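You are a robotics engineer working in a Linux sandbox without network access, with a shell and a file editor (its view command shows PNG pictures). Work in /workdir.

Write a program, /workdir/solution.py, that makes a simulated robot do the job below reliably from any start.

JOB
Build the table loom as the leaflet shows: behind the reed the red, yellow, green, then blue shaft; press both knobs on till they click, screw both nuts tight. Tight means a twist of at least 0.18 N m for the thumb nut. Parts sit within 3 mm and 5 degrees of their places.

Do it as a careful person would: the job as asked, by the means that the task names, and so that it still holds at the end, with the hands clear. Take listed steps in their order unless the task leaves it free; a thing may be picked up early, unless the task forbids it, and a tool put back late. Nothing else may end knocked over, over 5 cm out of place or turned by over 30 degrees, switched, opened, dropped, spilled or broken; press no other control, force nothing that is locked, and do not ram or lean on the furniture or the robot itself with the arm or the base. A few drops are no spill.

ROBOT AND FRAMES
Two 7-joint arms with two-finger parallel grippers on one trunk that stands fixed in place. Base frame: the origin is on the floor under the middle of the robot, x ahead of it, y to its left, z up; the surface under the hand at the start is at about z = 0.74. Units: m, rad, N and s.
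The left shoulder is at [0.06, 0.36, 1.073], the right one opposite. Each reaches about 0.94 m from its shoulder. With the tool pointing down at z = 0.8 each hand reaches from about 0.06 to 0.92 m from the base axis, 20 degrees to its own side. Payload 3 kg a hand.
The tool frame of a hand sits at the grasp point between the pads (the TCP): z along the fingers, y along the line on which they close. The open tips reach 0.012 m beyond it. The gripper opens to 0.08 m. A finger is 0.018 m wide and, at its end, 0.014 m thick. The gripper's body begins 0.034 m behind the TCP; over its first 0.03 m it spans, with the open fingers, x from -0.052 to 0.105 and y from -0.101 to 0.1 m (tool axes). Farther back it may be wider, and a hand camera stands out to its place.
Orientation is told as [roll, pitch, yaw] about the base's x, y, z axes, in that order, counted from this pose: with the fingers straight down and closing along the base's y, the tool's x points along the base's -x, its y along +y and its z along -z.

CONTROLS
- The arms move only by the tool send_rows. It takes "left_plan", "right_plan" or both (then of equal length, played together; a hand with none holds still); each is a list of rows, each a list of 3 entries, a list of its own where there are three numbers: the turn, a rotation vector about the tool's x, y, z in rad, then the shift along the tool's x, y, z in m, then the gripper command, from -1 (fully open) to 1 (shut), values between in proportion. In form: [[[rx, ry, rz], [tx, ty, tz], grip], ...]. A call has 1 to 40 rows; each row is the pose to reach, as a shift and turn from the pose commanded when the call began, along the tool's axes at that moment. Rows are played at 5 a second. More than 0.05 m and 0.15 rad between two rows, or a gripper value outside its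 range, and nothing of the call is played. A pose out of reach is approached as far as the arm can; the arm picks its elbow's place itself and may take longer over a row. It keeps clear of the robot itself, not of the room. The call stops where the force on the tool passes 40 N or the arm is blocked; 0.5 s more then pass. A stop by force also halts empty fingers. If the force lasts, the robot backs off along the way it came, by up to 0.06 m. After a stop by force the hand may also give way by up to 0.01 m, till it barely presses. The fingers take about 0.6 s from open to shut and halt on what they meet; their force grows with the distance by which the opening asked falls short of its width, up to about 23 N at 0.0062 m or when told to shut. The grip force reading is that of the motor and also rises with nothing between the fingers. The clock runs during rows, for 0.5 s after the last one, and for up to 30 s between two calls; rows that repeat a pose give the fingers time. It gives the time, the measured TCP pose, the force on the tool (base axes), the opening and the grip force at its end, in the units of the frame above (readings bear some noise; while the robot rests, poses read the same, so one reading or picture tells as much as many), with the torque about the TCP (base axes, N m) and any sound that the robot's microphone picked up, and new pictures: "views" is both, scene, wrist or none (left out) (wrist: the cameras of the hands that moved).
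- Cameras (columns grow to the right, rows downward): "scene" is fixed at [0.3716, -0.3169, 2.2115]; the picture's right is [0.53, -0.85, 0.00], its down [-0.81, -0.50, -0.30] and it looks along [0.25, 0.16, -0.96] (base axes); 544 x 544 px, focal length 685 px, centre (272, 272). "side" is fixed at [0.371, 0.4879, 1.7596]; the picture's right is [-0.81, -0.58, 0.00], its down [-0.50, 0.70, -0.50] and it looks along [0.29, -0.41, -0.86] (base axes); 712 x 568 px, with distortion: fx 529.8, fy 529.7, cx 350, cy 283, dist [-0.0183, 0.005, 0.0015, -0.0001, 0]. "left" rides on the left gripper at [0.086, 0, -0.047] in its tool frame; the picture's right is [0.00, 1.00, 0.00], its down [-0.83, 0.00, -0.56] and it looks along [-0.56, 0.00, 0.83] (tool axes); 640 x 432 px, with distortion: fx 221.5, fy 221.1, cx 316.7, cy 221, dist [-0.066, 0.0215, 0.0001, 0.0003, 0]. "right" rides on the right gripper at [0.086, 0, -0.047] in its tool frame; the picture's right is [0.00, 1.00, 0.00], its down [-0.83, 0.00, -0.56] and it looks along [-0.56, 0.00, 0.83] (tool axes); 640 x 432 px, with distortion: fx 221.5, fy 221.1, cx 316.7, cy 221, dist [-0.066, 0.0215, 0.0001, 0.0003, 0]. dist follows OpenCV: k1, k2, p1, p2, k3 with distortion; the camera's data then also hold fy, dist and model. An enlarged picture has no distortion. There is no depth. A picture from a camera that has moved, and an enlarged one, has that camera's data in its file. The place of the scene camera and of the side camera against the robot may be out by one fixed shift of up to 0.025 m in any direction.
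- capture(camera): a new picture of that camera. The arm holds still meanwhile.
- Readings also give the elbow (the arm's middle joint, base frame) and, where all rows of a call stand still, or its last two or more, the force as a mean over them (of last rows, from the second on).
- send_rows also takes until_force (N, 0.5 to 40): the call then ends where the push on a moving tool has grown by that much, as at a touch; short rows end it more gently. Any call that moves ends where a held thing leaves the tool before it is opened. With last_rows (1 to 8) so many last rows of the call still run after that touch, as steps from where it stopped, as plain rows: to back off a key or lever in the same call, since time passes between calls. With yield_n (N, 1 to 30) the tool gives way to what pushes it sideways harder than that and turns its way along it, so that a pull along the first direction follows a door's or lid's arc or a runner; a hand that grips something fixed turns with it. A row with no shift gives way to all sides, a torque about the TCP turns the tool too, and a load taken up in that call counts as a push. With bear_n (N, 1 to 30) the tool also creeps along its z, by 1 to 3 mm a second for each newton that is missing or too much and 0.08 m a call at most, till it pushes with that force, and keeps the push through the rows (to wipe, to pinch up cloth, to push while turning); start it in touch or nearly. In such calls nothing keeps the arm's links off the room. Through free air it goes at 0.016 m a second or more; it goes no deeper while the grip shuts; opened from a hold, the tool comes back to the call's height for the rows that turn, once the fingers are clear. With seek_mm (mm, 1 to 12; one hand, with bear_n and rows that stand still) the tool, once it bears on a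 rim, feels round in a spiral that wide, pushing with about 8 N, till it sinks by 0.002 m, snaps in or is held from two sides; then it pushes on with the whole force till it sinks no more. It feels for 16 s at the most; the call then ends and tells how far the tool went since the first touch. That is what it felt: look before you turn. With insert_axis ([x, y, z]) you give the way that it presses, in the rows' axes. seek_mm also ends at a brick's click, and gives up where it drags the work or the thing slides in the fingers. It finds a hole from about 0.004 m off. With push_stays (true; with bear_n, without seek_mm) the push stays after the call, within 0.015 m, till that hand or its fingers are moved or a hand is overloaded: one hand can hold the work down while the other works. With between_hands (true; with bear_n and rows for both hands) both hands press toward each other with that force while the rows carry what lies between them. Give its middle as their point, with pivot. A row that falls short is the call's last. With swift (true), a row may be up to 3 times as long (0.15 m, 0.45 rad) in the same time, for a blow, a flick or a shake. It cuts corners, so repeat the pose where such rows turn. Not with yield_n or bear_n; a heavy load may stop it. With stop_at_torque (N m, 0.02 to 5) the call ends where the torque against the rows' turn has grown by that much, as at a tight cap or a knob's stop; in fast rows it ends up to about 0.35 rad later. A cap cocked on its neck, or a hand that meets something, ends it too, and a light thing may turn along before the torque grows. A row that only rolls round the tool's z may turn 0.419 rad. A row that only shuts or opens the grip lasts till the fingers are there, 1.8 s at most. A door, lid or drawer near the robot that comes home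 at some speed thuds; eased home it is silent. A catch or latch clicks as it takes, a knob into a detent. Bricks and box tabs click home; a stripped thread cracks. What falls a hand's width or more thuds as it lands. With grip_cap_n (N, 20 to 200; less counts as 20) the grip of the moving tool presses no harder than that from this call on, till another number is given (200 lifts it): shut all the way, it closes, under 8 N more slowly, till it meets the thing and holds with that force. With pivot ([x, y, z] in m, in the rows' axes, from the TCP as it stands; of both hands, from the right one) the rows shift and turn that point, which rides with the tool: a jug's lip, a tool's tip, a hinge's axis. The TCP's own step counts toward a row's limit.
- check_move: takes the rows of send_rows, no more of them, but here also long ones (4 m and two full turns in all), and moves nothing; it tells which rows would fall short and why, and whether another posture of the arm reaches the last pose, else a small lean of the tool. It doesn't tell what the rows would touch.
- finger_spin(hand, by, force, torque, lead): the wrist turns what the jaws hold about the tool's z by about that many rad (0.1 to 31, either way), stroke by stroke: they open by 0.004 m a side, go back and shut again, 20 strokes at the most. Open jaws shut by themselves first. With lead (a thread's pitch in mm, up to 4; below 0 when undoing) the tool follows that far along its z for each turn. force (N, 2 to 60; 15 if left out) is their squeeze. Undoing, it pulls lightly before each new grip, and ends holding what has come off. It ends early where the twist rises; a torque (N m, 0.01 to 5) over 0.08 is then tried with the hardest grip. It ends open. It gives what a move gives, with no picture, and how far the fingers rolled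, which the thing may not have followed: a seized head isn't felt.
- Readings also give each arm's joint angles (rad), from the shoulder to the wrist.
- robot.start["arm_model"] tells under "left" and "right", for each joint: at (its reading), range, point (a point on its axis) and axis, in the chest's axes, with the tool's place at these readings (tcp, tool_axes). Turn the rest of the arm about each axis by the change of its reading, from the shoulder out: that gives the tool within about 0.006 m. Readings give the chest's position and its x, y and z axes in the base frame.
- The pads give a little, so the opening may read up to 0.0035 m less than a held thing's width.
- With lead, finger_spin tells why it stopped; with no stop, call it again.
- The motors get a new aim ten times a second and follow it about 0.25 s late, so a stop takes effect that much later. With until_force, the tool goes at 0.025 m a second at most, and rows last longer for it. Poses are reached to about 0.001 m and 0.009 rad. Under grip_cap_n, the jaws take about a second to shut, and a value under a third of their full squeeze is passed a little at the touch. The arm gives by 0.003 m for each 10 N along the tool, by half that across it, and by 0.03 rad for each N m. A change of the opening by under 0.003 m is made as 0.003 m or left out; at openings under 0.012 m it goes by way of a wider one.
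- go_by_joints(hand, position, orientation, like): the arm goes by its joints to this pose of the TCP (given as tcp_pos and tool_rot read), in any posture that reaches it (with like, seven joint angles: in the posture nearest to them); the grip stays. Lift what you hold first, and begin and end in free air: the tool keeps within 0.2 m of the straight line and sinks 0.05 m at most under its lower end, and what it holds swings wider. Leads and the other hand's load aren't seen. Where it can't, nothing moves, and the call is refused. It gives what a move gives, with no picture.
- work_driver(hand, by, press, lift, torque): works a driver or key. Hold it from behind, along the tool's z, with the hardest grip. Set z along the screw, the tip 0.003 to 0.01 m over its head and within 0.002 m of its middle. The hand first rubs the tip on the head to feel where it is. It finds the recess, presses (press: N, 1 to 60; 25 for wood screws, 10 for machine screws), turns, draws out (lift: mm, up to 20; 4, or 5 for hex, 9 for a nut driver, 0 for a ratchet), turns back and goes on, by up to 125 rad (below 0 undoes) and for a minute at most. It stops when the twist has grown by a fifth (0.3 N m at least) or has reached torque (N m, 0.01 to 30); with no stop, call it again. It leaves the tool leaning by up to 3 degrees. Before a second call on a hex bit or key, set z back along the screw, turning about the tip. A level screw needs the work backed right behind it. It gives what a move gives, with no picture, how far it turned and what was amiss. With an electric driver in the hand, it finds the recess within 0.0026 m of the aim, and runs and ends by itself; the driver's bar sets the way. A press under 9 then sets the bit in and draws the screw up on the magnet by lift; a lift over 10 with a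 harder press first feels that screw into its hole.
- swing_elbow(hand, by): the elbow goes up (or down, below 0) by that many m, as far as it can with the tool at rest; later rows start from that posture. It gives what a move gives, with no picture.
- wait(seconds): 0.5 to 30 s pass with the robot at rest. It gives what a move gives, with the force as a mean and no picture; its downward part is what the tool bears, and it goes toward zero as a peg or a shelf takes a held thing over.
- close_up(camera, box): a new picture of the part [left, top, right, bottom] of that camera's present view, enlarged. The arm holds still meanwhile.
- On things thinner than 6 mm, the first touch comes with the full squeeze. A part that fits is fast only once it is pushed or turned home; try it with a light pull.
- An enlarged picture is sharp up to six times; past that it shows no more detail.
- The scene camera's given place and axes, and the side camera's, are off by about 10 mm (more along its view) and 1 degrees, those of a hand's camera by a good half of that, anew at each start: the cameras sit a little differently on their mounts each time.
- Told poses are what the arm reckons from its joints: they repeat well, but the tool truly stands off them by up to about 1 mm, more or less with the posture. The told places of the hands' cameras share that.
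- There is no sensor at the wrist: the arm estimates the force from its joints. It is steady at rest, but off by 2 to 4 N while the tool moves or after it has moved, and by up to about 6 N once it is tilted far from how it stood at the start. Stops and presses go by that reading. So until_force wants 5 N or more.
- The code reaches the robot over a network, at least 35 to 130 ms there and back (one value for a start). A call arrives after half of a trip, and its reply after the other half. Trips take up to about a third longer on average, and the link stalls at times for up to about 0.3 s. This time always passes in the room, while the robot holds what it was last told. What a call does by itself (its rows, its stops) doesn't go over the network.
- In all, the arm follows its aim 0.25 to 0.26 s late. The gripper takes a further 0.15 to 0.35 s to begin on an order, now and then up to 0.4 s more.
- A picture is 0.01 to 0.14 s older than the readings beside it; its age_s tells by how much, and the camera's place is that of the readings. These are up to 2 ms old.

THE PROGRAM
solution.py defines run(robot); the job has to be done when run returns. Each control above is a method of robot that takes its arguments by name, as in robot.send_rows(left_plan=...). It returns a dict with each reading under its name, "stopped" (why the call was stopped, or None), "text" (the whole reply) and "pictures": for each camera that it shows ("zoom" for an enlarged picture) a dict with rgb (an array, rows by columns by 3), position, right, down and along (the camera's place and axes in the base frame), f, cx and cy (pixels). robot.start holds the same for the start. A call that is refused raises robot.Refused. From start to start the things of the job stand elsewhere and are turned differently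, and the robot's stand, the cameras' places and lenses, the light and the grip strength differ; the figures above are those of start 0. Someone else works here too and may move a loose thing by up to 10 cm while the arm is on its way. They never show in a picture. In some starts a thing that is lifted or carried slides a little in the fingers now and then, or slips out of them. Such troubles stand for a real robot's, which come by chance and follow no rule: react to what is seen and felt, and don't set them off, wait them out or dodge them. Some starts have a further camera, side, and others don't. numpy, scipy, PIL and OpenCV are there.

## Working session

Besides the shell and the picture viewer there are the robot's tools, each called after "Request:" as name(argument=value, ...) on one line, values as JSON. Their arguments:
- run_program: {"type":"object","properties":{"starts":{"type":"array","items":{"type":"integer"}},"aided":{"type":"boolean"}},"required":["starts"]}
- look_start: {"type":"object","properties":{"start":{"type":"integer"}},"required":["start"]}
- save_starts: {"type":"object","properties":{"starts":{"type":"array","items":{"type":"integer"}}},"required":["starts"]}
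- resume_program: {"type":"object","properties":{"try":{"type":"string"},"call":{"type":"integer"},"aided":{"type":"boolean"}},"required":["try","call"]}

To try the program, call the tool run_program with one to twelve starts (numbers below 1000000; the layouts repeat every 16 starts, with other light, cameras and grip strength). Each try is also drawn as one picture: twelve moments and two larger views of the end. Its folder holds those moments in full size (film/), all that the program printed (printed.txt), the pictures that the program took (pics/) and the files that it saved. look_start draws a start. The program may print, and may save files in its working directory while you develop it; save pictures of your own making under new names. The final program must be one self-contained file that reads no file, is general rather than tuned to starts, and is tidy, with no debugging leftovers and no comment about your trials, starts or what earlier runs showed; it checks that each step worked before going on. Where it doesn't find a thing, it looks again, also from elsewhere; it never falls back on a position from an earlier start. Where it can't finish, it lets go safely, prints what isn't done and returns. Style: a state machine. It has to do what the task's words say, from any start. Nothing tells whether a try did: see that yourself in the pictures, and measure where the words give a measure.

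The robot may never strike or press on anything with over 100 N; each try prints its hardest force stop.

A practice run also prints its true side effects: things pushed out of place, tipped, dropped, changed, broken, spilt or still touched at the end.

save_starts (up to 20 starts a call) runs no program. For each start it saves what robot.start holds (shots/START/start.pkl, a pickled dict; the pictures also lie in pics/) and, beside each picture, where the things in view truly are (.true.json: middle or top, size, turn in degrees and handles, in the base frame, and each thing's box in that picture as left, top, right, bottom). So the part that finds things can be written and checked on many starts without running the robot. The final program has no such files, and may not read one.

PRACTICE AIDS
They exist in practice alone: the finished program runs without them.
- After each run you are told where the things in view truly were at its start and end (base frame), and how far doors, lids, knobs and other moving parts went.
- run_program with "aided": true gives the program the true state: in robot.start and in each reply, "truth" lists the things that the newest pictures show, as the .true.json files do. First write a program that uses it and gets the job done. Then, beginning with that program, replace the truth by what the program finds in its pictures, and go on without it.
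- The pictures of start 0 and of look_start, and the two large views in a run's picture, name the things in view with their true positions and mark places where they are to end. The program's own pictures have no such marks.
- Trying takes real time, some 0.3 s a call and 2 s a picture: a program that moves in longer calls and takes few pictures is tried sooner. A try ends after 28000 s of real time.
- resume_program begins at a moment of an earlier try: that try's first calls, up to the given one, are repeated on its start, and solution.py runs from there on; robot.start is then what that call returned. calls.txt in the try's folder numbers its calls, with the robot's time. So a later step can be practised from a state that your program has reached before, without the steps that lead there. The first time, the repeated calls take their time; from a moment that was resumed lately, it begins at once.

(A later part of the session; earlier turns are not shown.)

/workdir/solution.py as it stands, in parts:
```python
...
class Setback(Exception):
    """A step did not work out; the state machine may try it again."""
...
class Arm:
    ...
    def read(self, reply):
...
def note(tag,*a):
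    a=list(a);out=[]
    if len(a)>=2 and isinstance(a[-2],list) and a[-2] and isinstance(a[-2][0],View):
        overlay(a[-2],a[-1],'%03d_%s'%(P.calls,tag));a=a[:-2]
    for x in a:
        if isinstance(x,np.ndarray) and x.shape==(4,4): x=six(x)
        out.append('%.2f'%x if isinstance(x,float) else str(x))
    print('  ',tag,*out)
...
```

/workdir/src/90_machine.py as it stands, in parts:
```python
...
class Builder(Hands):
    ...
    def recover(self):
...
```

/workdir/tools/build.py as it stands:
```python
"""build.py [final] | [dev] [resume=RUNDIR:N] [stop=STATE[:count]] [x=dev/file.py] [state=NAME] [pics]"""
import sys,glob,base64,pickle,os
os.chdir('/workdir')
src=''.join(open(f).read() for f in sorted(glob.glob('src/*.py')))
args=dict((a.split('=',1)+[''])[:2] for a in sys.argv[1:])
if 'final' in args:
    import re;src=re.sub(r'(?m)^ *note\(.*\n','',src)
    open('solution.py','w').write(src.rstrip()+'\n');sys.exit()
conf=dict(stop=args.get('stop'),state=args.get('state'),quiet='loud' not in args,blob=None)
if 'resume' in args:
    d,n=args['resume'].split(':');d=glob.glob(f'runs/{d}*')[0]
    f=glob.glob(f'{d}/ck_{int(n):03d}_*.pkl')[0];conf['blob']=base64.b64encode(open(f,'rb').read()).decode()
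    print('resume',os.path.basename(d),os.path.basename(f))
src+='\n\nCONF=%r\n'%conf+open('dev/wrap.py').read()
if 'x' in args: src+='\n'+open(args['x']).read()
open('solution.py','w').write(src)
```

```bash
cd /workdir && cat src/90_machine.py
```

```text
# ---------------------------------------------------------------- the state machine

NUDGES = MM * np.array([(0, 0)] + sorted(itertools.product(both_ways(0.9, 1.8, 2.7, 3.6), both_ways(0.9, 1.8)),
                                         key=lambda nudge: np.hypot(nudge[0], 1.7 * nudge[1]))[:19])
MOST_RETRIES, MOST_REPEATS, MOST_SETBACKS, MOST_MOVES = 2, 6, 40, 90
TOUCH, SINKING_FORCE = 6, 11
THREAD_PITCH = 0.001
FEWEST_TURNS, MOST_TURNS = 4, 16
TIGHT, TIGHTER = 0.22, 0.3


class Builder(Hands):
    """Each state is a method that does one step, checks it and returns the name of the next state.

    A step that fails raises Setback, which leads to the state recover.
    """

    def __init__(self, robot):
        super().__init__(robot)
        self.steps = leaflet()
        self.move, self.moves = None, 0
        self.setbacks, self.doubts = [], []

    def run(self, state="survey"):
        while state != "done":
            try:
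                state = getattr(self, state)()
            except (Setback, self.robot.Refused) as trouble:
                print("Setback:", trouble)
                self.setbacks.append(str(trouble))
                hopeless = self.setbacks.count(str(trouble)) > MOST_REPEATS or len(self.setbacks) > MOST_SETBACKS
                state = "give_up" if hopeless else "recover"

    @property
    def aside(self):
        """How far to shift the points of view, so that a second look differs from the first."""
        return (0, 0.08, -0.08)[len(self.setbacks) % 3]

    def open_seats(self):
        return [[seat for seat in step if not seat.part] for step in self.steps if not all(seat.part for seat in step)]

    def at_hand(self):
        """Whether a part for the next step of the leaflet is known, if a step is left."""
        return all(any(self.bench.loose(seat.kind) for seat in step) for step in self.open_seats()[:1])

    def let_go(self, arm, opening):
        arm.load = None
        arm.jaws(opening)
        arm.go(arm.drawn_in(backed(arm.pose, BACK_OFF)), step=0.015)

    def set_down(self, arm, goal):
        """Stands a load on the table. A thin one gets time to steady itself between barely open fingers."""
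        part = arm.load
        self.feel(arm, hanging=True)
        tool = goal @ inverse(arm.held)
        arm.go(raised(tool, 0.012), step=0.01)
        arm.close_in(raised(tool, -0.004), TOUCH)
        note("down", inverse(goal) @ arm.pose @ arm.held, arm.force)
        part.pose, arm.load = goal, None
        if part.grasp.thin:
            arm.jaws(0.0125)
            arm.play([arm.aim] * 5)

    # ---- finding things

    def survey(self):
        bounds, base = self.find_table(self.aside)
        if base is None:
            raise Setback("the base is not in sight")
        for arm in self.arms[::-1]:
            base = self.calibrate(arm, base)
        views = self.sweep(bounds)
        bounds[0, 0] = table_bounds(views)[0, 0]
        self.bench = Bench(bounds, base)
        self.take_stock(views)
        if self.bench.lacking():
            self.take_stock(views + self.sweep(bounds, 0.08))
        return "choose"

    def take_stock(self, views):
        bench = self.bench
        for name in bench.lacking():
            self.spot(views, name)
        bench.free = bare(views, bench.bounds, TABLE_Z) | bench.cells([[solid] for solid in bench.solids()], 0.025)
        note("stock", bench.lacking(), views[:9], bench.solids())

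    def search(self):
        bench, part = self.bench, self.lost
        if part is bench.base:
            y = part.pose[1, 3] + self.aside
            found = self.find_base([self.look_from_above(y), self.look_from_front(y)])
        elif part:
            found = self.find_part(part, self.aside / 3)
        else:
            self.take_stock(self.sweep(bench.bounds, self.aside))
            found = self.at_hand()
        if not found:
            raise Setback(f"no {part.name if part else self.open_seats()[0][0].kind} is in sight")
        self.lost = None
        return "choose"

    def choose(self):
        bench, steps = self.bench, self.open_seats()
        self.move, self.moves = None, self.moves + 1
        if self.moves > MOST_MOVES:
            return "give_up"
        if self.lost or not self.at_hand():
            return "search"
        if not steps:
            return "inspect"
        drawn = bench.workplace() is None
        self.move = (rescuing_move(self.arms, bench, steps) or clearing_move(self.arms, bench, steps)
                     or (fitting_move(self.arms, bench, steps[0]) if drawn else drawing_move(self.arms, bench)))
        if not self.move:
            self.lost = next(part for seat in steps[0] for part in bench.loose(seat.kind)) if drawn else bench.base
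            raise Setback(f"no hand can bring the {self.lost.name} to its place")
        return "sight"

    # ---- fetching a part

    def sight(self):
        move, bench = self.move, self.bench
        arm, part = move.arm, move.part
        arm.opening = move.opening
        self.travel(arm, viewpoint(arm, bench.room(), part, move.tool()))
        views = self.study(arm, part.shape, part.pose)
        if tilt_of(part.pose) < 2 * DEG:
            pose, merit = locate(views, part.kind, part.pose, bench.solids(part))
        else:
            pose, merit = settle_anyhow(views, part.shape, part.pose, bench.solids(part), 0.003)
            pose = plainly(part.kind, pose)
        note("sight", merit, inverse(part.pose) @ pose, views, [(part.shape, pose)])
        missing = f"the {part.name} is not where it was"
        if merit < SURE / (1 + (self.setbacks[-1:] == [missing] or lying(part))):
            self.lost = part
            raise Setback(missing)
        part.pose = move.origin = pose
        return "take"

    def take(self):
        move = self.move
        arm, part, tool = move.arm, move.part, move.tool()
        self.lost = part
        arm.go(backed(tool, 0.028), step=0.02)
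        if all(arm.close_in(tool) and apart(arm.pose, tool)[0] > part.grasp.shortfall for _ in range(2)):
            raise Setback(f"the fingers met something on their way to the {part.name}")
        if part.grasp.overshoot:
            arm.close_in(backed(tool, -part.grasp.overshoot), TOUCH)
        arm.jaws(SHUT)
        note("take", arm.width * 1e3, inverse(tool) @ arm.pose, arm.force)
        if not -part.grasp.play < arm.width - part.grasp.width < part.grasp.play + 0.01 * abs(move.lean):
            arm.jaws(move.opening)
            raise Setback(f"the {part.name} is not between the fingers")
        slid = twist(untwist(inverse(tool) @ arm.pose) * (1, 0, 1, 0, 1, 0))
        self.lost, arm.load, arm.held = move.unsettles, part, inverse(move.grip @ slid)
        return "draw" if move.way else "carry"

    def draw(self):
        move = self.move
        arm, part = move.arm, move.part
        arm.held = inverse(arm.pose) @ part.pose
        stopped = arm.go(*(pose @ inverse(arm.held) for pose in move.way), step=0.008, until_force=25)
        note("draw", arm.width * 1e3, stopped, arm.force)
        part.pose, self.lost = arm.pose @ arm.held, part
        self.let_go(arm, move.opening)
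        if stopped:
            raise Setback(f"the {part.name} has met something")
        return "search"

    def carry(self):
        move = self.move
        arm, part = move.arm, move.part
        arm.go(raised(arm.pose, LIFT), step=0.008)
        way = (move.seat.depth if move.seat else 0) + 0.012
        self.travel(arm, move.goal @ shift(z=way) @ move.grip)
        note("carry", arm.width * 1e3)
        return "park" if not move.seat else "brace" if part.name == "knob" else "aim"

    def park(self):
        move = self.move
        self.set_down(move.arm, move.goal)
        self.let_go(move.arm, move.opening)
        return "choose"

    # ---- setting a part into its seat

    def aim(self):
        move, bench = self.move, self.bench
        arm, part, seat = move.arm, move.part, move.seat
        mouth, views = move.goal @ shift(z=seat.depth), []
        ends = part.shape.bounds[:, 0].clip(-0.11, 0.11) * (not part.kind.round)
        over, *aside = vantages(arm, bench.room(part), mouth)
        if not part.kind.round:
            self.post_watcher(arm, move.goal, [move.goal @ inverse(arm.held), over, *aside])
        arm.go(over, step=0.025)
        if self.feel(arm, hanging=True) < SURE:
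            raise Setback(f"the {part.name} hangs askew in the fingers")
        for tool in aside or [over]:
            arm.go(tool, step=0.025)
            views.append(arm.look(apply(bench.base.pose @ shift(z=0.05), 2 * bench.base.shape.corners)))
            views += [arm.look(apply(mouth, around((x, 0, 0), 0.035))) for x in np.unique(ends)]
        self.gauge(views, seat)
        note("aim", views, [(p.shape, p.pose) for p in bench.parts if p.place is not None])
        move.goal = bench.actual(seat, move.place)
        note("goal", inverse(bench.base.pose @ move.place) @ move.goal)
        arm.go(over, move.goal @ shift(z=seat.depth + 0.02) @ inverse(arm.held), step=0.025)
        self.feel(arm, hanging=True)
        return "insert"

    def height(self):
        """How far the load still is from its place, along the axis of its seat."""
        arm = self.move.arm
        return (inverse(self.move.goal) @ arm.pose @ arm.held)[2, 3]

    def poise(self):
        """Holds the load just outside its seat; each further attempt tries another spot nearby."""
        move = self.move
        arm = move.arm
        if move.attempts == len(NUDGES):
            move.retries = MOST_RETRIES
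            raise Setback(f"the {move.seat.name} does not go in")
        goal = move.goal @ shift(*NUDGES[move.attempts])
        move.attempts += 1
        if arm.go(goal @ shift(z=move.seat.depth + 0.003) @ inverse(arm.held), step=0.005, until_force=18):
            raise Setback(f"something is in the way of the {move.seat.name}")
        arm.centre(arm.held[:3, 3], goal)
        note("over", inverse(move.goal) @ arm.pose @ arm.held)

    def sway(self):
        """Rocks the load on its way into a pocket of the base, so that an end that catches slips off the rim."""
        move = self.move
        beats = np.arange(1, 25)
        ways = np.c_[2 * np.sin(beats * np.pi / 4), 0.9 * np.sin(beats * np.pi / 3), np.linspace(-1, -5, len(beats))] * MM
        ways[:, 2] += move.seat.depth - self.height()
        move.arm.play([shift(*move.goal[:3, :3] @ way) @ move.arm.aim for way in ways], until_force=SINKING_FORCE)

    def withdraw(self):
        move = self.move
        move.arm.go(shift(*move.goal[:3, 2] * (move.seat.depth + 0.004 - self.height())) @ move.arm.pose, step=0.005)

    def sink(self, level):
        """Lowers the load along the seat's axis to a level above its place. Tells whether both of its ends follow."""
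        move = self.move
        arm, part = move.arm, move.part
        arm.close_in(shift(*move.goal[:3, 2] * (level - 0.0005 - self.height())) @ arm.aim, SINKING_FORCE)
        self.feel(arm)
        ends = apply(inverse(move.goal) @ part.pose, part.shape.bounds * (1, 0, 0))[:, 2]
        note("sink", inverse(move.goal) @ part.pose, ends * 1e3, arm.force)
        return ends.max() - level < 0.0033 and np.ptp(ends) < 0.004

    def insert(self):
        move = self.move
        seat = move.seat
        self.poise()
        if move.attempts > 1 and not seat.hosts:
            self.sway()
        started = max(seat.depth - 0.006, seat.drop)
        if not self.sink(started) or (started > seat.drop + 0.001 and not self.sink(seat.drop)):
            self.withdraw()
            if move.attempts % 4 == 1:
                return "aim"
            self.feel(move.arm, hanging=True)
            return "insert"
        return "screw" if move.part.name == "nut" else "release"

    # ---- screwing a nut on

    def spin(self, angle, torque):
        """Turns the nut and centres the fingers on it again. Tells whether its twist has reached the torque."""
        move = self.move
        arm = move.arm
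        rolled, stopped = arm.spin(angle, THREAD_PITCH, torque)
        move.turns += rolled / (2 * np.pi)
        note("spin", rolled, stopped, inverse(move.goal) @ arm.pose @ arm.held, arm.width * 1e3)
        way = max(0, move.seat.drop - move.turns * THREAD_PITCH)
        arm.go(shift(*apply(move.goal, move.grip[:3, 3] + way * UP) - arm.point) @ arm.pose, step=0.005)
        return stopped

    def screw(self):
        move = self.move
        move.arm.load = None
        if move.turns > MOST_TURNS:
            self.doubts.append(f"the {move.seat.name} may not be tight")
            return "release"
        return "tighten" if self.spin(4 * np.pi, TIGHT) else "screw"

    def tighten(self):
        move = self.move
        self.spin(1.5, TIGHTER)
        if not self.spin(1.5, TIGHT):
            return "screw"
        move.proven = move.turns > FEWEST_TURNS
        return "release"

    # ---- pressing a knob on

    def brace(self):
        move, bench = self.move, self.bench
        helper, (roller,) = move.arm.other, bench.hosts(move.seat)
        helper.opening = SHUT
        outward = -bench.base.pose[:3, 0]
        self.cross(helper, raised(shift(*0.012 * outward) @ backing_tool(helper, bench, roller), 0.08))
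        views = [helper.look(apply(bench.base.pose, 2 * bench.base.shape.corners)),
                 helper.look(apply(roller.pose, roller.shape.corners))]
        self.gauge(views, move.seat)
        note("brace", views, [(p.shape, p.pose) for p in bench.parts if p.place is not None])
        tool = backing_tool(helper, bench, roller)
        helper.go(shift(*0.008 * outward) @ tool, step=0.02)
        helper.close_in(tool, TOUCH)
        note("braced", inverse(tool) @ helper.pose, helper.force)
        return "align"

    def align(self):
        move, bench = self.move, self.bench
        arm, seat = move.arm, move.seat
        goal = bench.actual(seat, move.place)
        eye = (inverse(arm.held) @ arm.lens)[:2, 3]
        aside = -unit(eye) * max(np.linalg.norm(eye), 0.025)
        arm.go(goal @ shift(*aside, seat.depth + 0.01) @ inverse(arm.held), step=0.012)
        self.feel(arm)
        views = [arm.look(apply(goal, around((0, 0, 0.01), 0.016)))]
        stub, merit = settle(views, STUB, goal, np.array([0.004, 0.004, 0.001, 0, 0, 0]))
        note("stub", merit, inverse(goal) @ stub, views, [(STUB, stub)])
        move.goal = stub if merit > SURE else goal
        return "press"

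    def press(self):
        move = self.move
        arm, seat, inward = move.arm, move.seat, -move.goal[:3, 2]
        helper = arm.other
        self.poise()
        arm.told = ""
        arm.close_in(shift(*inward * (seat.depth + 0.001)) @ arm.aim, TOUCH)
        force = 0
        for _ in range(24):
            if "snap" in arm.told or force > (34 if self.height() < 0.011 else 9):
                break
            force = self.squeeze(arm, 0.0015 * inward)
            note("push", inverse(move.goal) @ arm.pose @ arm.held, force, (arm.point - helper.point) @ inward * 1e3)
        if "snap" not in arm.told:
            self.squeeze(arm, -0.0003 * max(force, 1) * inward)
            self.withdraw()
            return "align"
        arm.load, move.proven = None, True
        move.fill()
        self.squeeze(arm, -0.0003 * max(force, 1) * inward)
        arm.jaws(0.042)
        helper.go(shift(*inward * 0.012) @ helper.pose, step=0.01)
        self.send_home(helper)
        return "release"

    # ---- checking the work

    def release(self):
        move = self.move
        move.fill()
        self.let_go(move.arm, max(move.arm.width, move.part.grasp.width + 2 * FINGER_ROOM[-1]))
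        return "choose" if move.proven else "check"

    def check(self):
        arm, part = self.move.arm, self.move.part
        if not self.examine(self.study(arm, part.shape, part.pose) + self.watch(arm.other, part), part)[1]:
            return "recheck"
        part.pose = self.bench.actual(part.seat, part.place)
        return "choose"

    def recheck(self):
        part = self.move.part
        views = self.look_over(part)
        self.gauge(views, part.seat)
        pose, home = self.examine(views, part)
        if not home:
            name, part.seat.part, part.seat, part.place = part.seat.name, None, None, None
            part.pose, self.lost = (part.pose, part) if pose is None else (pose, None)
            raise Setback(f"the {name} does not sit in its place")
        part.pose = self.bench.actual(part.seat, part.place)
        return "choose"

    def inspect(self):
        bench = self.bench
        views = self.look_over(bench.base)
        self.gauge(views, self.steps[0][0])
        for part in bench.parts:
            if part.kind.form in ("beam", "top", "cap") and not self.examine(views, part)[1]:
                self.doubts.append(f"the {part.seat.name} looks out of its place")
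        for arm in self.arms:
            self.send_home(arm)
        print("All steps of the leaflet are done" + "".join(", but " + doubt for doubt in self.doubts) + ".")
        return "done"

    # ---- after a setback

    def put_down(self, arm):
        """Sets a load down where it can be taken again."""
        move, part = self.move, arm.load
        if move.way:
            part.pose, self.lost = arm.pose @ arm.held, part
        else:
            goal = resting_place(arm, self.bench, move.origin @ move.spin)
            self.travel(arm, raised(goal @ inverse(arm.held), 0.03))
            self.set_down(arm, goal)
            part.pose = goal @ inverse(move.spin)
        self.let_go(arm, move.opening)

    def clear_hands(self):
        """Empties both hands and takes them away from the work. Tells whether a lost load may lie in its seat."""
        move, landed = self.move, False
        for arm in sorted(self.arms, key=lambda arm: arm.load is not None):
            if arm.bereft:
                part, arm.load = arm.load, None
                part.pose = arm.pose @ arm.held
                landed = move.seat and part.name != "knob" and np.linalg.norm((part.pose - move.goal)[:2, 3]) < 0.02
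                self.lost = None if landed else part
            elif arm.load:
                self.put_down(arm)
            if arm.point[2] < 1.0:
                arm.go(arm.drawn_in(backed(arm.pose, 0.04)), step=0.01)
            self.send_home(arm)
        return landed

    def recover(self):
        move = self.move
        if move and move.turns and not move.proven and move.retries < MOST_RETRIES:
            move.retries += 1
            return "screw"
        if move and move.seat and move.arm.load and not move.arm.bereft:
            off = (inverse(move.goal) @ move.arm.pose @ move.arm.held)[:3, 3]
            if np.hypot(*off[:2]) < 0.01 and off[2] < move.seat.depth:
                self.withdraw()
            if move.retries < MOST_RETRIES and self.lost is not self.bench.base:
                move.retries, move.attempts = move.retries + 1, 0
                return "carry"
        if self.clear_hands():
            self.move.fill()
            return "recheck"
        return "choose" if self.bench else "survey"

    def give_up(self):
        try:
            self.clear_hands()
        except (Setback, self.robot.Refused) as trouble:
            print("The hands are not clear:", trouble)
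        print("Not done:", ", ".join(seat.name for step in self.open_seats() for seat in step) or "the last look")
        return "done"


def run(robot):
    Builder(robot).run()
```

```bash
cd /workdir && cp -r src src_ctx15 && diff -u src_ctx13 src | grep -v '^ ' | head -300; python tools/build.py final; python tools/lint.py; wc solution.py; grep -c "note(" solution.py
```

```text
diff -u src_ctx13/50_bench.py src/50_bench.py
--- src_ctx13/50_bench.py	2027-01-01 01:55:29.412169461 +0000
+++ src/50_bench.py	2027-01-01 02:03:45.176800352 +0000
@@ -20,14 +20,14 @@
-    rollers = (("cloth", -92), ("warp", 92))
+    rollers, shafts = (("cloth", -92), ("warp", 92)), [paint + " shaft" for paint in SHAFT_ORDER]
-        *[[Seat(paint + " shaft", paint + " shaft", (0, 24 * k - 22, 62), 114, posts)] for k, paint in enumerate(SHAFT_ORDER)],
+        *[[Seat(shaft, shaft, (0, 24 * k - 22, 62), 114, posts)] for k, shaft in enumerate(shafts)],
diff -u src_ctx13/55_trace.py src/55_trace.py
--- src_ctx13/55_trace.py	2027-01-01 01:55:29.412225041 +0000
+++ src/55_trace.py	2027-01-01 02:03:45.177124072 +0000
@@ -86,7 +86,8 @@
-        pixel = np.choose(skin.painted[point], [dice.choice(len(chance), count, p=chance / chance.sum()) for chance in telling])
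+        drawn = [dice.choice(len(chance), count, p=chance / chance.sum()) for chance in telling]
+        pixel = np.choose(skin.painted[point], drawn)
diff -u src_ctx13/60_plan.py src/60_plan.py
--- src_ctx13/60_plan.py	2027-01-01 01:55:29.412133331 +0000
+++ src/60_plan.py	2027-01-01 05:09:26.642857453 +0000
@@ -13,13 +13,14 @@
-    With by_tips the heights are those of the fingers' lowest corner.
+    The shut fingers may differ from the width by play. With by_tips the heights are those of their lowest corner.
-                 rooms=FINGER_ROOM, shortfall=2, overshoot=0, by_tips=False):
+                 rooms=FINGER_ROOM, shortfall=2, overshoot=0, play=3, by_tips=False):
-        self.shortfall, self.overshoot, self.thin = shortfall * MM, overshoot * MM, width < 10
+        self.shortfall, self.overshoot, self.play = np.array([shortfall, overshoot, play]) * MM
+        self.thin = width < 10
@@ -31,6 +32,11 @@
+    def tool(self, pose, grip, spin, lean):
+        """The tool's pose on a part. With a lean the fingers pinch it at a slant, and deeper if it is thin and sags."""
+        point = grip[:3, 3]
+        return pose @ spin @ shift(*point - 0.035 * lean ** 2 * self.thin * UP) @ turn(x=lean) @ shift(*-point) @ grip
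+
@@ -41,7 +47,7 @@
-    "beam": Grasp(16, (16, 19), both_ways(20, 40, 70, 95), both_ways(10, 20, 30)),
+    "beam": Grasp(16, (16, 19), both_ways(20, 40, 70, 95, 122), both_ways(10, 20, 30)),
@@ -106,22 +112,17 @@
-        self.seat, self.place = None, None
+        self.seat, self.place, self.unsettles = None, None, None
-        return taking_tool(self.origin, self.grip, self.spin, self.lean)
+        return self.part.grasp.tool(self.origin, self.grip, self.spin, self.lean)
-def taking_tool(pose, grip, spin, lean):
-    """The tool's pose on a standing part. With a lean the fingers pinch it at a slant, and deeper, as it will sag."""
-    return pose @ spin @ shift(*grip[:3, 3] - 0.035 * lean ** 2 * UP) @ turn(x=lean) @ shift(*-grip[:3, 3]) @ grip
-
-
@@ -129,7 +130,7 @@
-            tool = taking_tool(pose, grip, spin, lean)
+            tool = grasp.tool(pose, grip, spin, lean)
@@ -196,8 +197,8 @@
-def cost_of_taking(arms, bench, part):
-    return cheapest(holds(arms, part), taker(bench, part, part.pose))[0]
+def cost_of_taking(arms, bench, part, pose):
+    return cheapest(holds(arms, part), taker(bench, part, pose))[0]
@@ -328,7 +329,7 @@
-        cost = np.inf if in_way else cost_of_taking(arms, later, part)
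+        cost = np.inf if in_way else cost_of_taking(arms, later, part, part.pose)
diff -u src_ctx13/65_fallen.py src/65_fallen.py
--- src_ctx13/65_fallen.py	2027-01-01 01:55:29.412242301 +0000
+++ src/65_fallen.py	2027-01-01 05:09:26.645465331 +0000
@@ -1,7 +1,7 @@
-# edge; a heavy one is raised on its own lower edge.
+# edge; a heavy one is raised on its own lower edge. A round one is turned over by a quarter turn at a time.
@@ -16,14 +16,29 @@
+def aslant(width, height):
+    """Pinches across a round part that point at the corner between its rim and either face."""
+    tips = ((8.2, 0), (height - 8.2, np.pi))
+    return Grasp(width, (12,), spins=12, places=[
+        shift((8.2 - width / 2) * MM, 0, z * MM) @ turn(x=flip) @ turn(y=slant * DEG) @ turn(z=yaw)
+        for z, flip in tips for slant in (29, 38, 45, 52, 61) for yaw in (0, np.pi)])
+
+
+def lying(part):
+    """Whether a part is being handled as one that has fallen over."""
+    return part.grasp is LYING.get(part.kind.form)
+
+
-    "beam": across(26, -4, faces(0, 13), (30, 60, 75, 90)),
+    "nut": aslant(25, 16),
+    "knob": aslant(33, 22.2),
+    "beam": across(26, -4, faces(0, 13), (30, 60, 75, 90, 122), leans=both_ways(20, 35)),
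-    "cap": across(24, -7, faces(0, 12), (30, 45, 60, 75)),
-    "shaft": across(14, 1, faces(0, 97.5) + faces(76.75, 50, 90) + faces(-76.75, 50, 90), (12, 24), (15, 30, 45, 60),
-                    shortfall=5, overshoot=4),
+    "cap": across(24, -7, faces(0, 12), (30, 45, 60, 80), leans=both_ways(20, 35)),
+    "shaft": across(14, 1, faces(0, 97.5) + faces(77.25, 50, 90) + faces(-77.25, 50, 90), (12, 24), (15, 30, 45, 60),
+                    shortfall=5, overshoot=4, play=5.5),
-                   shortfall=5, overshoot=4),
+                   shortfall=5, overshoot=4, play=5.5),
@@ -45,9 +60,8 @@
-        spots = [upright(front + inset, y, TABLE_Z, yaw) for inset in INSETS for y in np.arange(right + 0.1, left - 0.1, 0.05)
-                 for yaw in np.arange(0, 2 * np.pi, 15 * DEG)]
-        self.spots = list(vacant(bench, bench, part, spots))
+        spots = itertools.product(INSETS, np.arange(right + 0.1, left - 0.1, 0.05), np.arange(0, 2 * np.pi, 15 * DEG))
+        self.spots = list(vacant(bench, bench, part, [upright(front + inset, y, TABLE_Z, yaw) for inset, y, yaw in spots]))
@@ -55,8 +69,10 @@
-            ways = (best_putting(arm, self.bench, self.part, spot, grip) for spot in self.spots if attainable(arm, spot @ grip))
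-            ways = ((cost - 50 * (spot[0, 3] - self.bench.bounds[0, 0] - max(INSETS)), spot) for cost, spot in ways if cost < np.inf)
+            inmost = self.bench.bounds[0, 0] + max(INSETS)
+            spots = (spot for spot in self.spots if attainable(arm, spot @ grip))
+            ways = (best_putting(arm, self.bench, self.part, spot, grip) for spot in spots)
+            ways = ((cost + 50 * (inmost - spot[0, 3]), spot) for cost, spot in ways if cost < np.inf)
@@ -84,9 +100,9 @@
-    """The shortest move that slides a fallen part to where it can be stood up, else one towards a shoulder; or None."""
+    """The shortest move that slides a fallen part to where it can be stood up, else one towards free room; or None."""
-        return min(np.linalg.norm(apply(pose, 1.5 * part.shape.middle) - arm.shoulder) for arm in arms)
+        return min((np.linalg.norm(apply(pose, part.shape.middle) - spot[:3, 3]) for spot in righting.spots), default=0)
@@ -95,41 +111,78 @@
-        corners = apply(flat, part.shape.corners)[:, :2]
+        corners = apply(flat, part.shape.corners * (1, 1, 0.7))[:, :2]
-            best = min(best, (remoteness(flat), move), key=first)
+            if remoteness(flat) < best[0] and cost_of_taking(arms, bench, part, flat) < DETOUR:
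+                best = remoteness(flat), move
-def freeing_move(arms, bench, part):
-    """A move that parks a loose part which stands close to a fallen one, or None."""
+def turning_move(arms, bench, part):
+    """The move that sets a round part down upright or, if it lies on its head, on its rim; or None."""
+    def resting(spot, angle):
+        pose = spot @ turn(y=-angle * DEG)
+        return raised(pose, TABLE_Z - apply(pose, part.shape.corners)[:, 2].min())
+
+    rest, room, takings = 90 * (tilt_of(part.pose) > 120 * DEG), bench.room(part), ways_to_take(arms, bench, part)
+    spots = (spot for spot in spots_to_park(bench, bench, part) if spot[0, 3] > bench.bounds[0, 0] + 0.07)
+    best = None
+    for spot, yaw in itertools.product(itertools.islice(spots, 0, 120, 4), np.arange(12) * 30 * DEG):
+        for short in (2, 9, 16):
+            goal = resting(spot @ turn(z=yaw), rest + short)
+            cost, option, _ = cheapest(takings, lambda arm, grip: (
+                strain(arm, room, [goal @ grip, backed(goal @ grip, 0.05)], part.grasp.width + 0.018), None))
+            cost += short / 3
+            if cost < (best.cost if best else np.inf):
+                cost += cost_of_taking(arms, bench, part, resting(spot @ turn(z=yaw), rest))
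+            if cost < (best.cost if best else np.inf):
+                best = Move(cost, option[1], part, option[2], option[3], goal)
+    return best
+
+
+def freeing_move(arms, bench, part, steps):
+    """A move that takes a neighbour away from a fallen part, or None. Plates go nowhere but to their seats."""
-    for other in bench.parts[1:]:
-        if other is not part and not other.seat and Room([(halo, part.pose)]).gap(other.shape.filled, other.pose) < -0.03:
+    near = Room([(halo, part.pose)])
+    gaps = {other: near.gap(other.shape.filled, other.pose) for other in bench.parts[1:] if not other.seat}
+    for other in sorted(set(gaps) - {part}, key=gaps.get):
+        move = None
+        if other.kind.form == part.kind.form == "shaft":
+            move = fitting_move(arms, bench, [seat for step in steps for seat in step if seat.kind == other.name])
+            move = move if move and move.seat else None
+        elif gaps[other] < -0.03 and not other.grasp.thin:
-            if move:
-                return move
+        if move:
+            return move
-def rescuing_move(arms, bench):
+def rescuing_move(arms, bench, steps):
-        if form in LYING and tilt_of(part.pose) > 10 * DEG and cost_of_taking(arms, bench, part) > DETOUR:
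+        if form not in LYING or part.seat or tilt_of(part.pose) < 10 * DEG:
+            continue
+        if cost_of_taking(arms, bench, part, part.pose) > DETOUR:
-            righting = Righting(arms, bench, part)
-            move = righting.move(part.pose) or dragging_move(arms, bench, part, righting) or freeing_move(arms, bench, part)
+            if part.kind.round:
+                move = turning_move(arms, bench, part)
+            else:
+                righting = Righting(arms, bench, part)
+                move = righting.move(part.pose) or dragging_move(arms, bench, part, righting)
+            move = move or freeing_move(arms, bench, part, steps)
+                move.unsettles = part
+
diff -u src_ctx13/70_hands.py src/70_hands.py
--- src_ctx13/70_hands.py	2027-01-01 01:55:29.412114011 +0000
+++ src/70_hands.py	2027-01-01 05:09:26.644365482 +0000
@@ -172,11 +172,11 @@
-    def spot(self, views, name, bounds=None):
+    def spot(self, views, name):
-            for merit, pose in candidates(views, kind, bench.bounds if bounds is None else bounds, bench.solids()):
+            for merit, pose in candidates(views, kind, bench.bounds, bench.solids()):
@@ -207,6 +207,9 @@
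+        if merit > SURE and part.kind.round:
+            pose, merit = trace(self.look_around(apply(pose, part.shape.middle), 0.03), bench, part, 0.03)
+            part.pose = pose if merit > SURE else part.pose
@@ -255,6 +258,8 @@
+        if lying(part) and not part.kind.round:
+            spreads = [(0.002, 0.001, 0.001, play, 0.01, play) for play in (0.01, 0.05)]
diff -u src_ctx13/90_machine.py src/90_machine.py
--- src_ctx13/90_machine.py	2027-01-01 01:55:29.412185351 +0000
+++ src/90_machine.py	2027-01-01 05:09:26.643357173 +0000
@@ -49,13 +49,17 @@
-        if arm.load.grasp in GRASPS.values():
-            self.feel(arm, hanging=True)
+        """Stands a load on the table. A thin one gets time to steady itself between barely open fingers."""
+        part = arm.load
+        self.feel(arm, hanging=True)
-        arm.load.pose = goal
+        part.pose, arm.load = goal, None
+        if part.grasp.thin:
+            arm.jaws(0.0125)
+            arm.play([arm.aim] * 5)
@@ -105,7 +109,7 @@
-        self.move = (rescuing_move(self.arms, bench) or clearing_move(self.arms, bench, steps)
+        self.move = (rescuing_move(self.arms, bench, steps) or clearing_move(self.arms, bench, steps)
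@@ -127,7 +131,7 @@
-        if merit < SURE / (1 + (self.setbacks[-1:] == [missing])):
+        if merit < SURE / (1 + (self.setbacks[-1:] == [missing] or lying(part))):
@@ -144,11 +148,11 @@
-        if not -0.003 < arm.width - part.grasp.width < 0.003 + 0.01 * abs(move.lean):
+        if not -part.grasp.play < arm.width - part.grasp.width < part.grasp.play + 0.01 * abs(move.lean):
-        self.lost, arm.load, arm.held = None, part, inverse(move.grip @ slid)
+        self.lost, arm.load, arm.held = move.unsettles, part, inverse(move.grip @ slid)
@@ -423,7 +427,7 @@
-            if move.retries < MOST_RETRIES and not self.lost:
+            if move.retries < MOST_RETRIES and self.lost is not self.bench.base:
undefined {}
attrs unknown {'close_up': 976, 'integers': 1214, 'default_rng': 1274, 'send_rows': 1960, 'finger_spin': 955, 'go_by_joints': 962, 'choice': 1143, 'permutation': 1153, 'uniform': 1218, 'Refused': 2590, 'normal': 1150, 'exponential': 1222}
unused ['_']
long [] lines 2597
  2597  15673 126716 solution.py
0
```

```bash
cd /workdir && python - <<'E'
import re
p='src/90_machine.py'
s=open(p).read()
s=s.replace("""        self.setbacks, self.doubts = [], []
""","""        self.setbacks, self.doubts = [], []
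        self.troubles = (Setback, robot.Refused, ValueError, LookupError)
""")
s=s.replace("except (Setback, self.robot.Refused) as trouble:","except self.troubles as trouble:")
s=s.replace("""    A step that fails raises Setback, which leads to the state recover.
""","""    A step that fails raises Setback. That, a refused call or a computation without result leads to the state recover.
""")
open(p,'w').write(s)
E
grep -n "Refused\|Setback" dev/wrap.py; python tools/build.py final; python tools/lint.py; python -c "import ast;ast.parse(open('solution.py').read())"
```

```text
5:    def __init__(s,robot): s.r=robot;s.calls=0;s.start=robot.start;s.Refused=robot.Refused;s.t=0;s.last=None
undefined {}
attrs unknown {'close_up': 976, 'integers': 1214, 'default_rng': 1274, 'send_rows': 1960, 'Refused': 2187, 'finger_spin': 955, 'go_by_joints': 962, 'choice': 1143, 'permutation': 1153, 'uniform': 1218, 'normal': 1150, 'exponential': 1222}
unused ['_']
long [] lines 2598
```

Request:
run_program(starts=[1018,1019,1020,1021,1022])

```text
start 1018: the program ran to its end; ended at 1683 s after 994 calls; force stops 0; side effects: none; picture: runs/051_start1018/film.png
truly, at the start (base frame, m): loom base middle [0.774, -0.046, 0.753], turned 83.0 degrees; loom side middle [0.753, 0.404, 0.79], turned -95.0 degrees; breast beam middle [0.818, 0.148, 0.753], turned -1.0 degrees; castle post middle [0.844, -0.466, 0.837], turned -96.0 degrees; loom side middle [0.735, 0.491, 0.79], turned -100.0 degrees; breast beam middle [0.818, 0.196, 0.753], turned 1.0 degrees; castle post middle [0.791, -0.6, 0.837], turned -96.0 degrees; cloth roller middle [0.588, -0.373, 0.761], turned 0.0 degrees; warp roller middle [0.662, -0.373, 0.761], turned 180.0 degrees; red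 heddle shaft middle [0.84, -0.34, 0.797], turned -90.0 degrees; yellow heddle shaft middle [0.756, -0.34, 0.797], turned -90.0 degrees; green heddle shaft middle [0.882, -0.34, 0.797], turned -90.0 degrees; blue heddle shaft middle [0.798, -0.34, 0.797], turned -90.0 degrees; loom reed middle [0.924, -0.34, 0.812], turned -90.0 degrees; reed cap middle [0.829, 0.256, 0.752], turned 4.0 degrees; castle top middle [0.792, 0.327, 0.748], turned 1.0 degrees
truly, at the end (base frame, m): loom base middle [0.615, -0.056, 0.752], turned 89.0 degrees; loom side middle [0.617, 0.057, 0.799], turned -91.0 degrees; breast beam middle [0.482, -0.054, 0.845], turned -91.0 degrees; castle post middle [0.599, -0.142, 0.846], turned -91.0 degrees; loom side middle [0.612, -0.169, 0.799], turned -91.0 degrees; breast beam middle [0.746, -0.058, 0.847], turned -91.0 degrees; castle post middle [0.601, 0.031, 0.846], turned 89.0 degrees; cloth roller middle [0.706, -0.048, 0.819], turned 179.0 degrees; warp roller middle [0.522, -0.045, 0.817], turned -1.0 degrees; red heddle shaft middle [0.636, -0.057, 0.852], turned -91.0 degrees; yellow heddle shaft middle [0.612, -0.056, 0.851], turned -91.0 degrees; green heddle shaft middle [0.588, -0.056, 0.851], turned -91.0 degrees; blue heddle shaft middle [0.564, -0.055, 0.851], turned -91.0 degrees; loom reed middle [0.672, -0.057, 0.817], turned -91.0 degrees; reed cap middle [0.672, -0.058, 0.886], turned -91.0 degrees; castle top middle [0.599, -0.056, 0.922], turned -91.0 degrees
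Setback: the knob is not where it was
Setback: the castle top has slipped out of the fingers
Setback: the reed has slipped out of the fingers
Setback: the reed has slipped out of the fingers
All steps of the leaflet are done.

start 1019: the program ran to its end; ended at 1591 s after 987 calls; force stops 0; side effects: none; picture: runs/051_start1019/film.png
truly, at the start (base frame, m): loom base middle [0.799, -0.065, 0.753], turned -97.0 degrees; loom side middle [0.805, 0.394, 0.79], turned -81.0 degrees; breast beam middle [0.72, 0.131, 0.753], turned 174.0 degrees; castle post middle [0.871, -0.505, 0.837], turned -77.0 degrees; loom side middle [0.848, 0.48, 0.79], turned -92.0 degrees; breast beam middle [0.841, 0.187, 0.753], turned -4.0 degrees; castle post middle [0.691, -0.555, 0.837], turned -109.0 degrees; cloth roller middle [0.588, -0.373, 0.761], turned 0.0 degrees; warp roller middle [0.662, -0.373, 0.761], turned 180.0 degrees; red heddle shaft middle [0.84, -0.34, 0.797], turned -90.0 degrees; yellow heddle shaft middle [0.756, -0.34, 0.797], turned -90.0 degrees; green heddle shaft middle [0.882, -0.34, 0.797], turned -90.0 degrees; blue heddle shaft middle [0.798, -0.34, 0.797], turned -90.0 degrees; loom reed middle [0.924, -0.34, 0.812], turned -90.0 degrees; reed cap middle [0.773, 0.25, 0.752], turned 2.0 degrees; castle top middle [0.826, 0.312, 0.748], turned -5.0 degrees
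truly, at the end (base frame, m): loom base middle [0.625, -0.058, 0.752], turned -88.0 degrees; loom side middle [0.628, -0.171, 0.799], turned -88.0 degrees; breast beam middle [0.756, -0.053, 0.847], turned -88.0 degrees; castle post middle [0.641, -0.144, 0.846], turned -88.0 degrees; loom side middle [0.62, 0.055, 0.799], turned -88.0 degrees; breast beam middle [0.492, -0.062, 0.845], turned -88.0 degrees; castle post middle [0.635, 0.029, 0.846], turned 92.0 degrees; cloth roller middle [0.532, -0.071, 0.817], turned 2.0 degrees; warp roller middle [0.716, -0.065, 0.819], turned -178.0 degrees; red heddle shaft middle [0.601, -0.059, 0.851], turned -88.0 degrees; yellow heddle shaft middle [0.625, -0.058, 0.851], turned -88.0 degrees; green heddle shaft middle [0.649, -0.057, 0.852], turned -88.0 degrees; blue heddle shaft middle [0.673, -0.057, 0.852], turned -88.0 degrees; loom reed middle [0.566, -0.06, 0.816], turned -88.0 degrees; reed cap middle [0.566, -0.06, 0.885], turned -88.0 degrees; castle top middle [0.637, -0.058, 0.922], turned -87.0 degrees
Setback: the beam is not where it was
Setback: the loom is not where it was
All steps of the leaflet are done.

start 1020: the program ran to its end; ended at 2586 s after 1179 calls; force stops 0; side effects: none; picture: runs/051_start1020/film.png
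truly, at the start (base frame, m): loom base middle [0.75, 0.01, 0.753], turned -94.0 degrees; loom side middle [0.82, 0.453, 0.79], turned -94.0 degrees; breast beam middle [0.775, 0.192, 0.753], turned -4.0 degrees; castle post middle [0.862, -0.42, 0.837], turned -111.0 degrees; loom side middle [0.843, 0.532, 0.79], turned -86.0 degrees; breast beam middle [0.824, 0.243, 0.753], turned -1.0 degrees; castle post middle [0.718, -0.512, 0.837], turned -117.0 degrees; cloth roller middle [0.588, -0.323, 0.761], turned 0.0 degrees; warp roller middle [0.662, -0.323, 0.761], turned 180.0 degrees; red heddle shaft middle [0.84, -0.29, 0.797], turned -90.0 degrees; yellow heddle shaft middle [0.756, -0.29, 0.797], turned -90.0 degrees; green heddle shaft middle [0.882, -0.29, 0.797], turned -90.0 degrees; blue heddle shaft middle [0.798, -0.29, 0.797], turned -90.0 degrees; loom reed middle [0.924, -0.29, 0.812], turned -90.0 degrees; reed cap middle [0.843, 0.308, 0.752], turned 1.0 degrees; castle top middle [0.848, 0.366, 0.748], turned 178.0 degrees
truly, at the end (base frame, m): loom base middle [0.614, -0.005, 0.752], turned -90.0 degrees; loom side middle [0.614, -0.118, 0.799], turned -90.0 degrees; breast beam middle [0.481, -0.006, 0.845], turned -90.0 degrees; castle post middle [0.628, -0.092, 0.846], turned -90.0 degrees; loom side middle [0.613, 0.108, 0.799], turned -90.0 degrees; breast beam middle [0.745, -0.005, 0.847], turned -90.0 degrees; castle post middle [0.627, 0.081, 0.846], turned 90.0 degrees; cloth roller middle [0.522, -0.016, 0.817], turned 0.0 degrees; warp roller middle [0.706, -0.015, 0.819], turned -180.0 degrees; red heddle shaft middle [0.591, -0.006, 0.851], turned -90.0 degrees; yellow heddle shaft middle [0.615, -0.005, 0.851], turned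 -90.0 degrees; green heddle shaft middle [0.639, -0.005, 0.852], turned -90.0 degrees; blue heddle shaft middle [0.663, -0.005, 0.852], turned -90.0 degrees; loom reed middle [0.924, -0.29, 0.812], turned -90.0 degrees; reed cap middle [0.843, 0.308, 0.752], turned 1.0 degrees; castle top middle [0.626, -0.006, 0.922], turned 90.0 degrees
Setback: the right nut does not sit in its place
Setback: the right nut does not sit in its place
Setback: the right nut does not sit in its place
Setback: no hand can bring the nut to its place
Setback: no nut is in sight
Setback: no nut is in sight
Setback: no nut is in sight
Setback: no hand can bring the nut to its place
Setback: no hand can bring the nut to its place
Setback: no hand can bring the nut to its place
Setback: no hand can bring the nut to its place
Setback: no nut is in sight
Setback: no nut is in sight
Setback: no hand can bring the nut to its place
Setback: no hand can bring the nut to its place
Not done: left nut, reed, reed cap

start 1021: the program ran to its end; ended at 1668 s after 944 calls; force stops 0; side effects: none; picture: runs/051_start1021/film.png
truly, at the start (base frame, m): loom base middle [0.811, -0.046, 0.753], turned -95.0 degrees; loom side middle [0.788, 0.407, 0.79], turned -98.0 degrees; breast beam middle [0.825, 0.148, 0.753], turned 1.0 degrees; castle post middle [0.81, -0.484, 0.837], turned -125.0 degrees; loom side middle [0.826, 0.502, 0.79], turned -79.0 degrees; breast beam middle [0.787, 0.194, 0.753], turned -4.0 degrees; castle post middle [0.803, -0.573, 0.837], turned -67.0 degrees; cloth roller middle [0.588, -0.373, 0.761], turned 0.0 degrees; warp roller middle [0.662, -0.373, 0.761], turned 180.0 degrees; red heddle shaft middle [0.84, -0.34, 0.797], turned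 -90.0 degrees; yellow heddle shaft middle [0.756, -0.34, 0.797], turned -90.0 degrees; green heddle shaft middle [0.882, -0.34, 0.797], turned -90.0 degrees; blue heddle shaft middle [0.798, -0.34, 0.797], turned -90.0 degrees; loom reed middle [0.924, -0.34, 0.812], turned -90.0 degrees; reed cap middle [0.824, 0.255, 0.752], turned 3.0 degrees; castle top middle [0.78, 0.319, 0.748], turned -6.0 degrees
truly, at the end (base frame, m): loom base middle [0.62, -0.057, 0.752], turned -89.0 degrees; loom side middle [0.621, -0.17, 0.799], turned -89.0 degrees; breast beam middle [0.486, -0.059, 0.845], turned -89.0 degrees; castle post middle [0.634, -0.144, 0.846], turned -89.0 degrees; loom side middle [0.618, 0.056, 0.799], turned -89.0 degrees; breast beam middle [0.751, -0.055, 0.847], turned -89.0 degrees; castle post middle [0.631, 0.029, 0.846], turned 91.0 degrees; cloth roller middle [0.527, -0.068, 0.817], turned 1.0 degrees; warp roller middle [0.711, -0.066, 0.819], turned -179.0 degrees; red heddle shaft middle [0.596, -0.058, 0.851], turned -89.0 degrees; yellow heddle shaft middle [0.62, -0.057, 0.851], turned -89.0 degrees; green heddle shaft middle [0.644, -0.057, 0.852], turned -89.0 degrees; blue heddle shaft middle [0.668, -0.057, 0.852], turned -89.0 degrees; loom reed middle [0.561, -0.058, 0.816], turned -89.0 degrees; reed cap middle [0.56, -0.058, 0.885], turned -89.0 degrees; castle top middle [0.632, -0.057, 0.922], turned -89.0 degrees
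Setback: the base is not where it was
Setback: the nut has slipped out of the fingers
All steps of the leaflet are done.

start 1022: the program ran to its end; ended at 1504 s after 891 calls; force stops 0; side effects: none; picture: runs/051_start1022/film.png
truly, at the start (base frame, m): loom base middle [0.805, -0.059, 0.753], turned -99.0 degrees; loom side middle [0.694, 0.405, 0.79], turned -82.0 degrees; breast beam middle [0.763, 0.132, 0.753], turned 2.0 degrees; castle post middle [0.839, -0.493, 0.837], turned -89.0 degrees; loom side middle [0.788, 0.465, 0.79], turned -92.0 degrees; breast beam middle [0.818, 0.196, 0.753], turned -4.0 degrees; castle post middle [0.693, -0.592, 0.837], turned -101.0 degrees; cloth roller middle [0.588, -0.373, 0.761], turned 0.0 degrees; warp roller middle [0.662, -0.373, 0.761], turned 180.0 degrees; red heddle shaft middle [0.84, -0.34, 0.797], turned -90.0 degrees; yellow heddle shaft middle [0.756, -0.34, 0.797], turned -90.0 degrees; green heddle shaft middle [0.882, -0.34, 0.797], turned -90.0 degrees; blue heddle shaft middle [0.798, -0.34, 0.797], turned -90.0 degrees; loom reed middle [0.924, -0.34, 0.812], turned -90.0 degrees; reed cap middle [0.8, 0.25, 0.752], turned 1.0 degrees; castle top middle [0.788, 0.305, 0.748], turned -3.0 degrees
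truly, at the end (base frame, m): loom base middle [0.626, -0.057, 0.752], turned -88.0 degrees; loom side middle [0.63, -0.17, 0.799], turned 92.0 degrees; breast beam middle [0.493, -0.063, 0.845], turned -88.0 degrees; castle post middle [0.643, -0.143, 0.846], turned -88.0 degrees; loom side middle [0.622, 0.056, 0.799], turned -88.0 degrees; breast beam middle [0.757, -0.052, 0.847], turned -88.0 degrees; castle post middle [0.636, 0.03, 0.846], turned 92.0 degrees; cloth roller middle [0.534, -0.071, 0.817], turned 2.0 degrees; warp roller middle [0.718, -0.064, 0.819], turned -178.0 degrees; red heddle shaft middle [0.603, -0.058, 0.851], turned -88.0 degrees; yellow heddle shaft middle [0.627, -0.057, 0.851], turned -88.0 degrees; green heddle shaft middle [0.651, -0.056, 0.852], turned -88.0 degrees; blue heddle shaft middle [0.675, -0.055, 0.852], turned -88.0 degrees; loom reed middle [0.568, -0.06, 0.816], turned -88.0 degrees; reed cap middle [0.567, -0.06, 0.885], turned -88.0 degrees; castle top middle [0.638, -0.058, 0.922], turned -88.0 degrees
All steps of the leaflet are done.
```

```bash
cd /workdir; cp solution.py tmp/solution_051.py; ls runs/051_start1020 runs/051_start1020/film; ls runs/051_start1020/pics | wc -l; ls -la --time-style=full-iso runs/051_start10*/film.png; grep -n "spin" runs/051_start1020/calls.txt | cut -c1-250
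```

```text
runs/051_start1020:
calls.txt
film
film.png
pics
printed.txt
solution.py

runs/051_start1020/film:
00_0s.png
01_62s.png
02_129s.png
03_212s.png
04_339s.png
05_533s.png
06_742s.png
07_1057s.png
08_1418s.png
09_1787s.png
10_2113s.png
11_2586s.png
1002
-rw-r--r-- 1 agent agent 1509810 1970-01-01 00:00:00.000000000 +0000 runs/051_start1018/film.png
-rw-r--r-- 1 agent agent 1464957 1970-01-01 00:00:00.000000000 +0000 runs/051_start1019/film.png
-rw-r--r-- 1 agent agent 1458814 1970-01-01 00:00:00.000000000 +0000 runs/051_start1020/film.png
-rw-r--r-- 1 agent agent 1450328 1970-01-01 00:00:00.000000000 +0000 runs/051_start1021/film.png
-rw-r--r-- 1 agent agent 1447054 1970-01-01 00:00:00.000000000 +0000 runs/051_start1022/film.png
823:823 1014.3 s finger_spin
826:826 1056.5 s finger_spin
828:828 1115.5 s finger_spin
830:830 1166.7 s finger_spin
832:832 1217.6 s finger_spin
834:834 1268.7 s finger_spin
836:836 1319.7 s finger_spin
838:838 1368.8 s finger_spin
840:840 1418.2 s finger_spin
934:934 1634.9 s finger_spin
936:936 1686.8 s finger_spin
938:938 1738.3 s finger_spin
940:940 1763.7 s finger_spin
942:942 1774.1 s finger_spin
944:944 1787.5 s finger_spin
```

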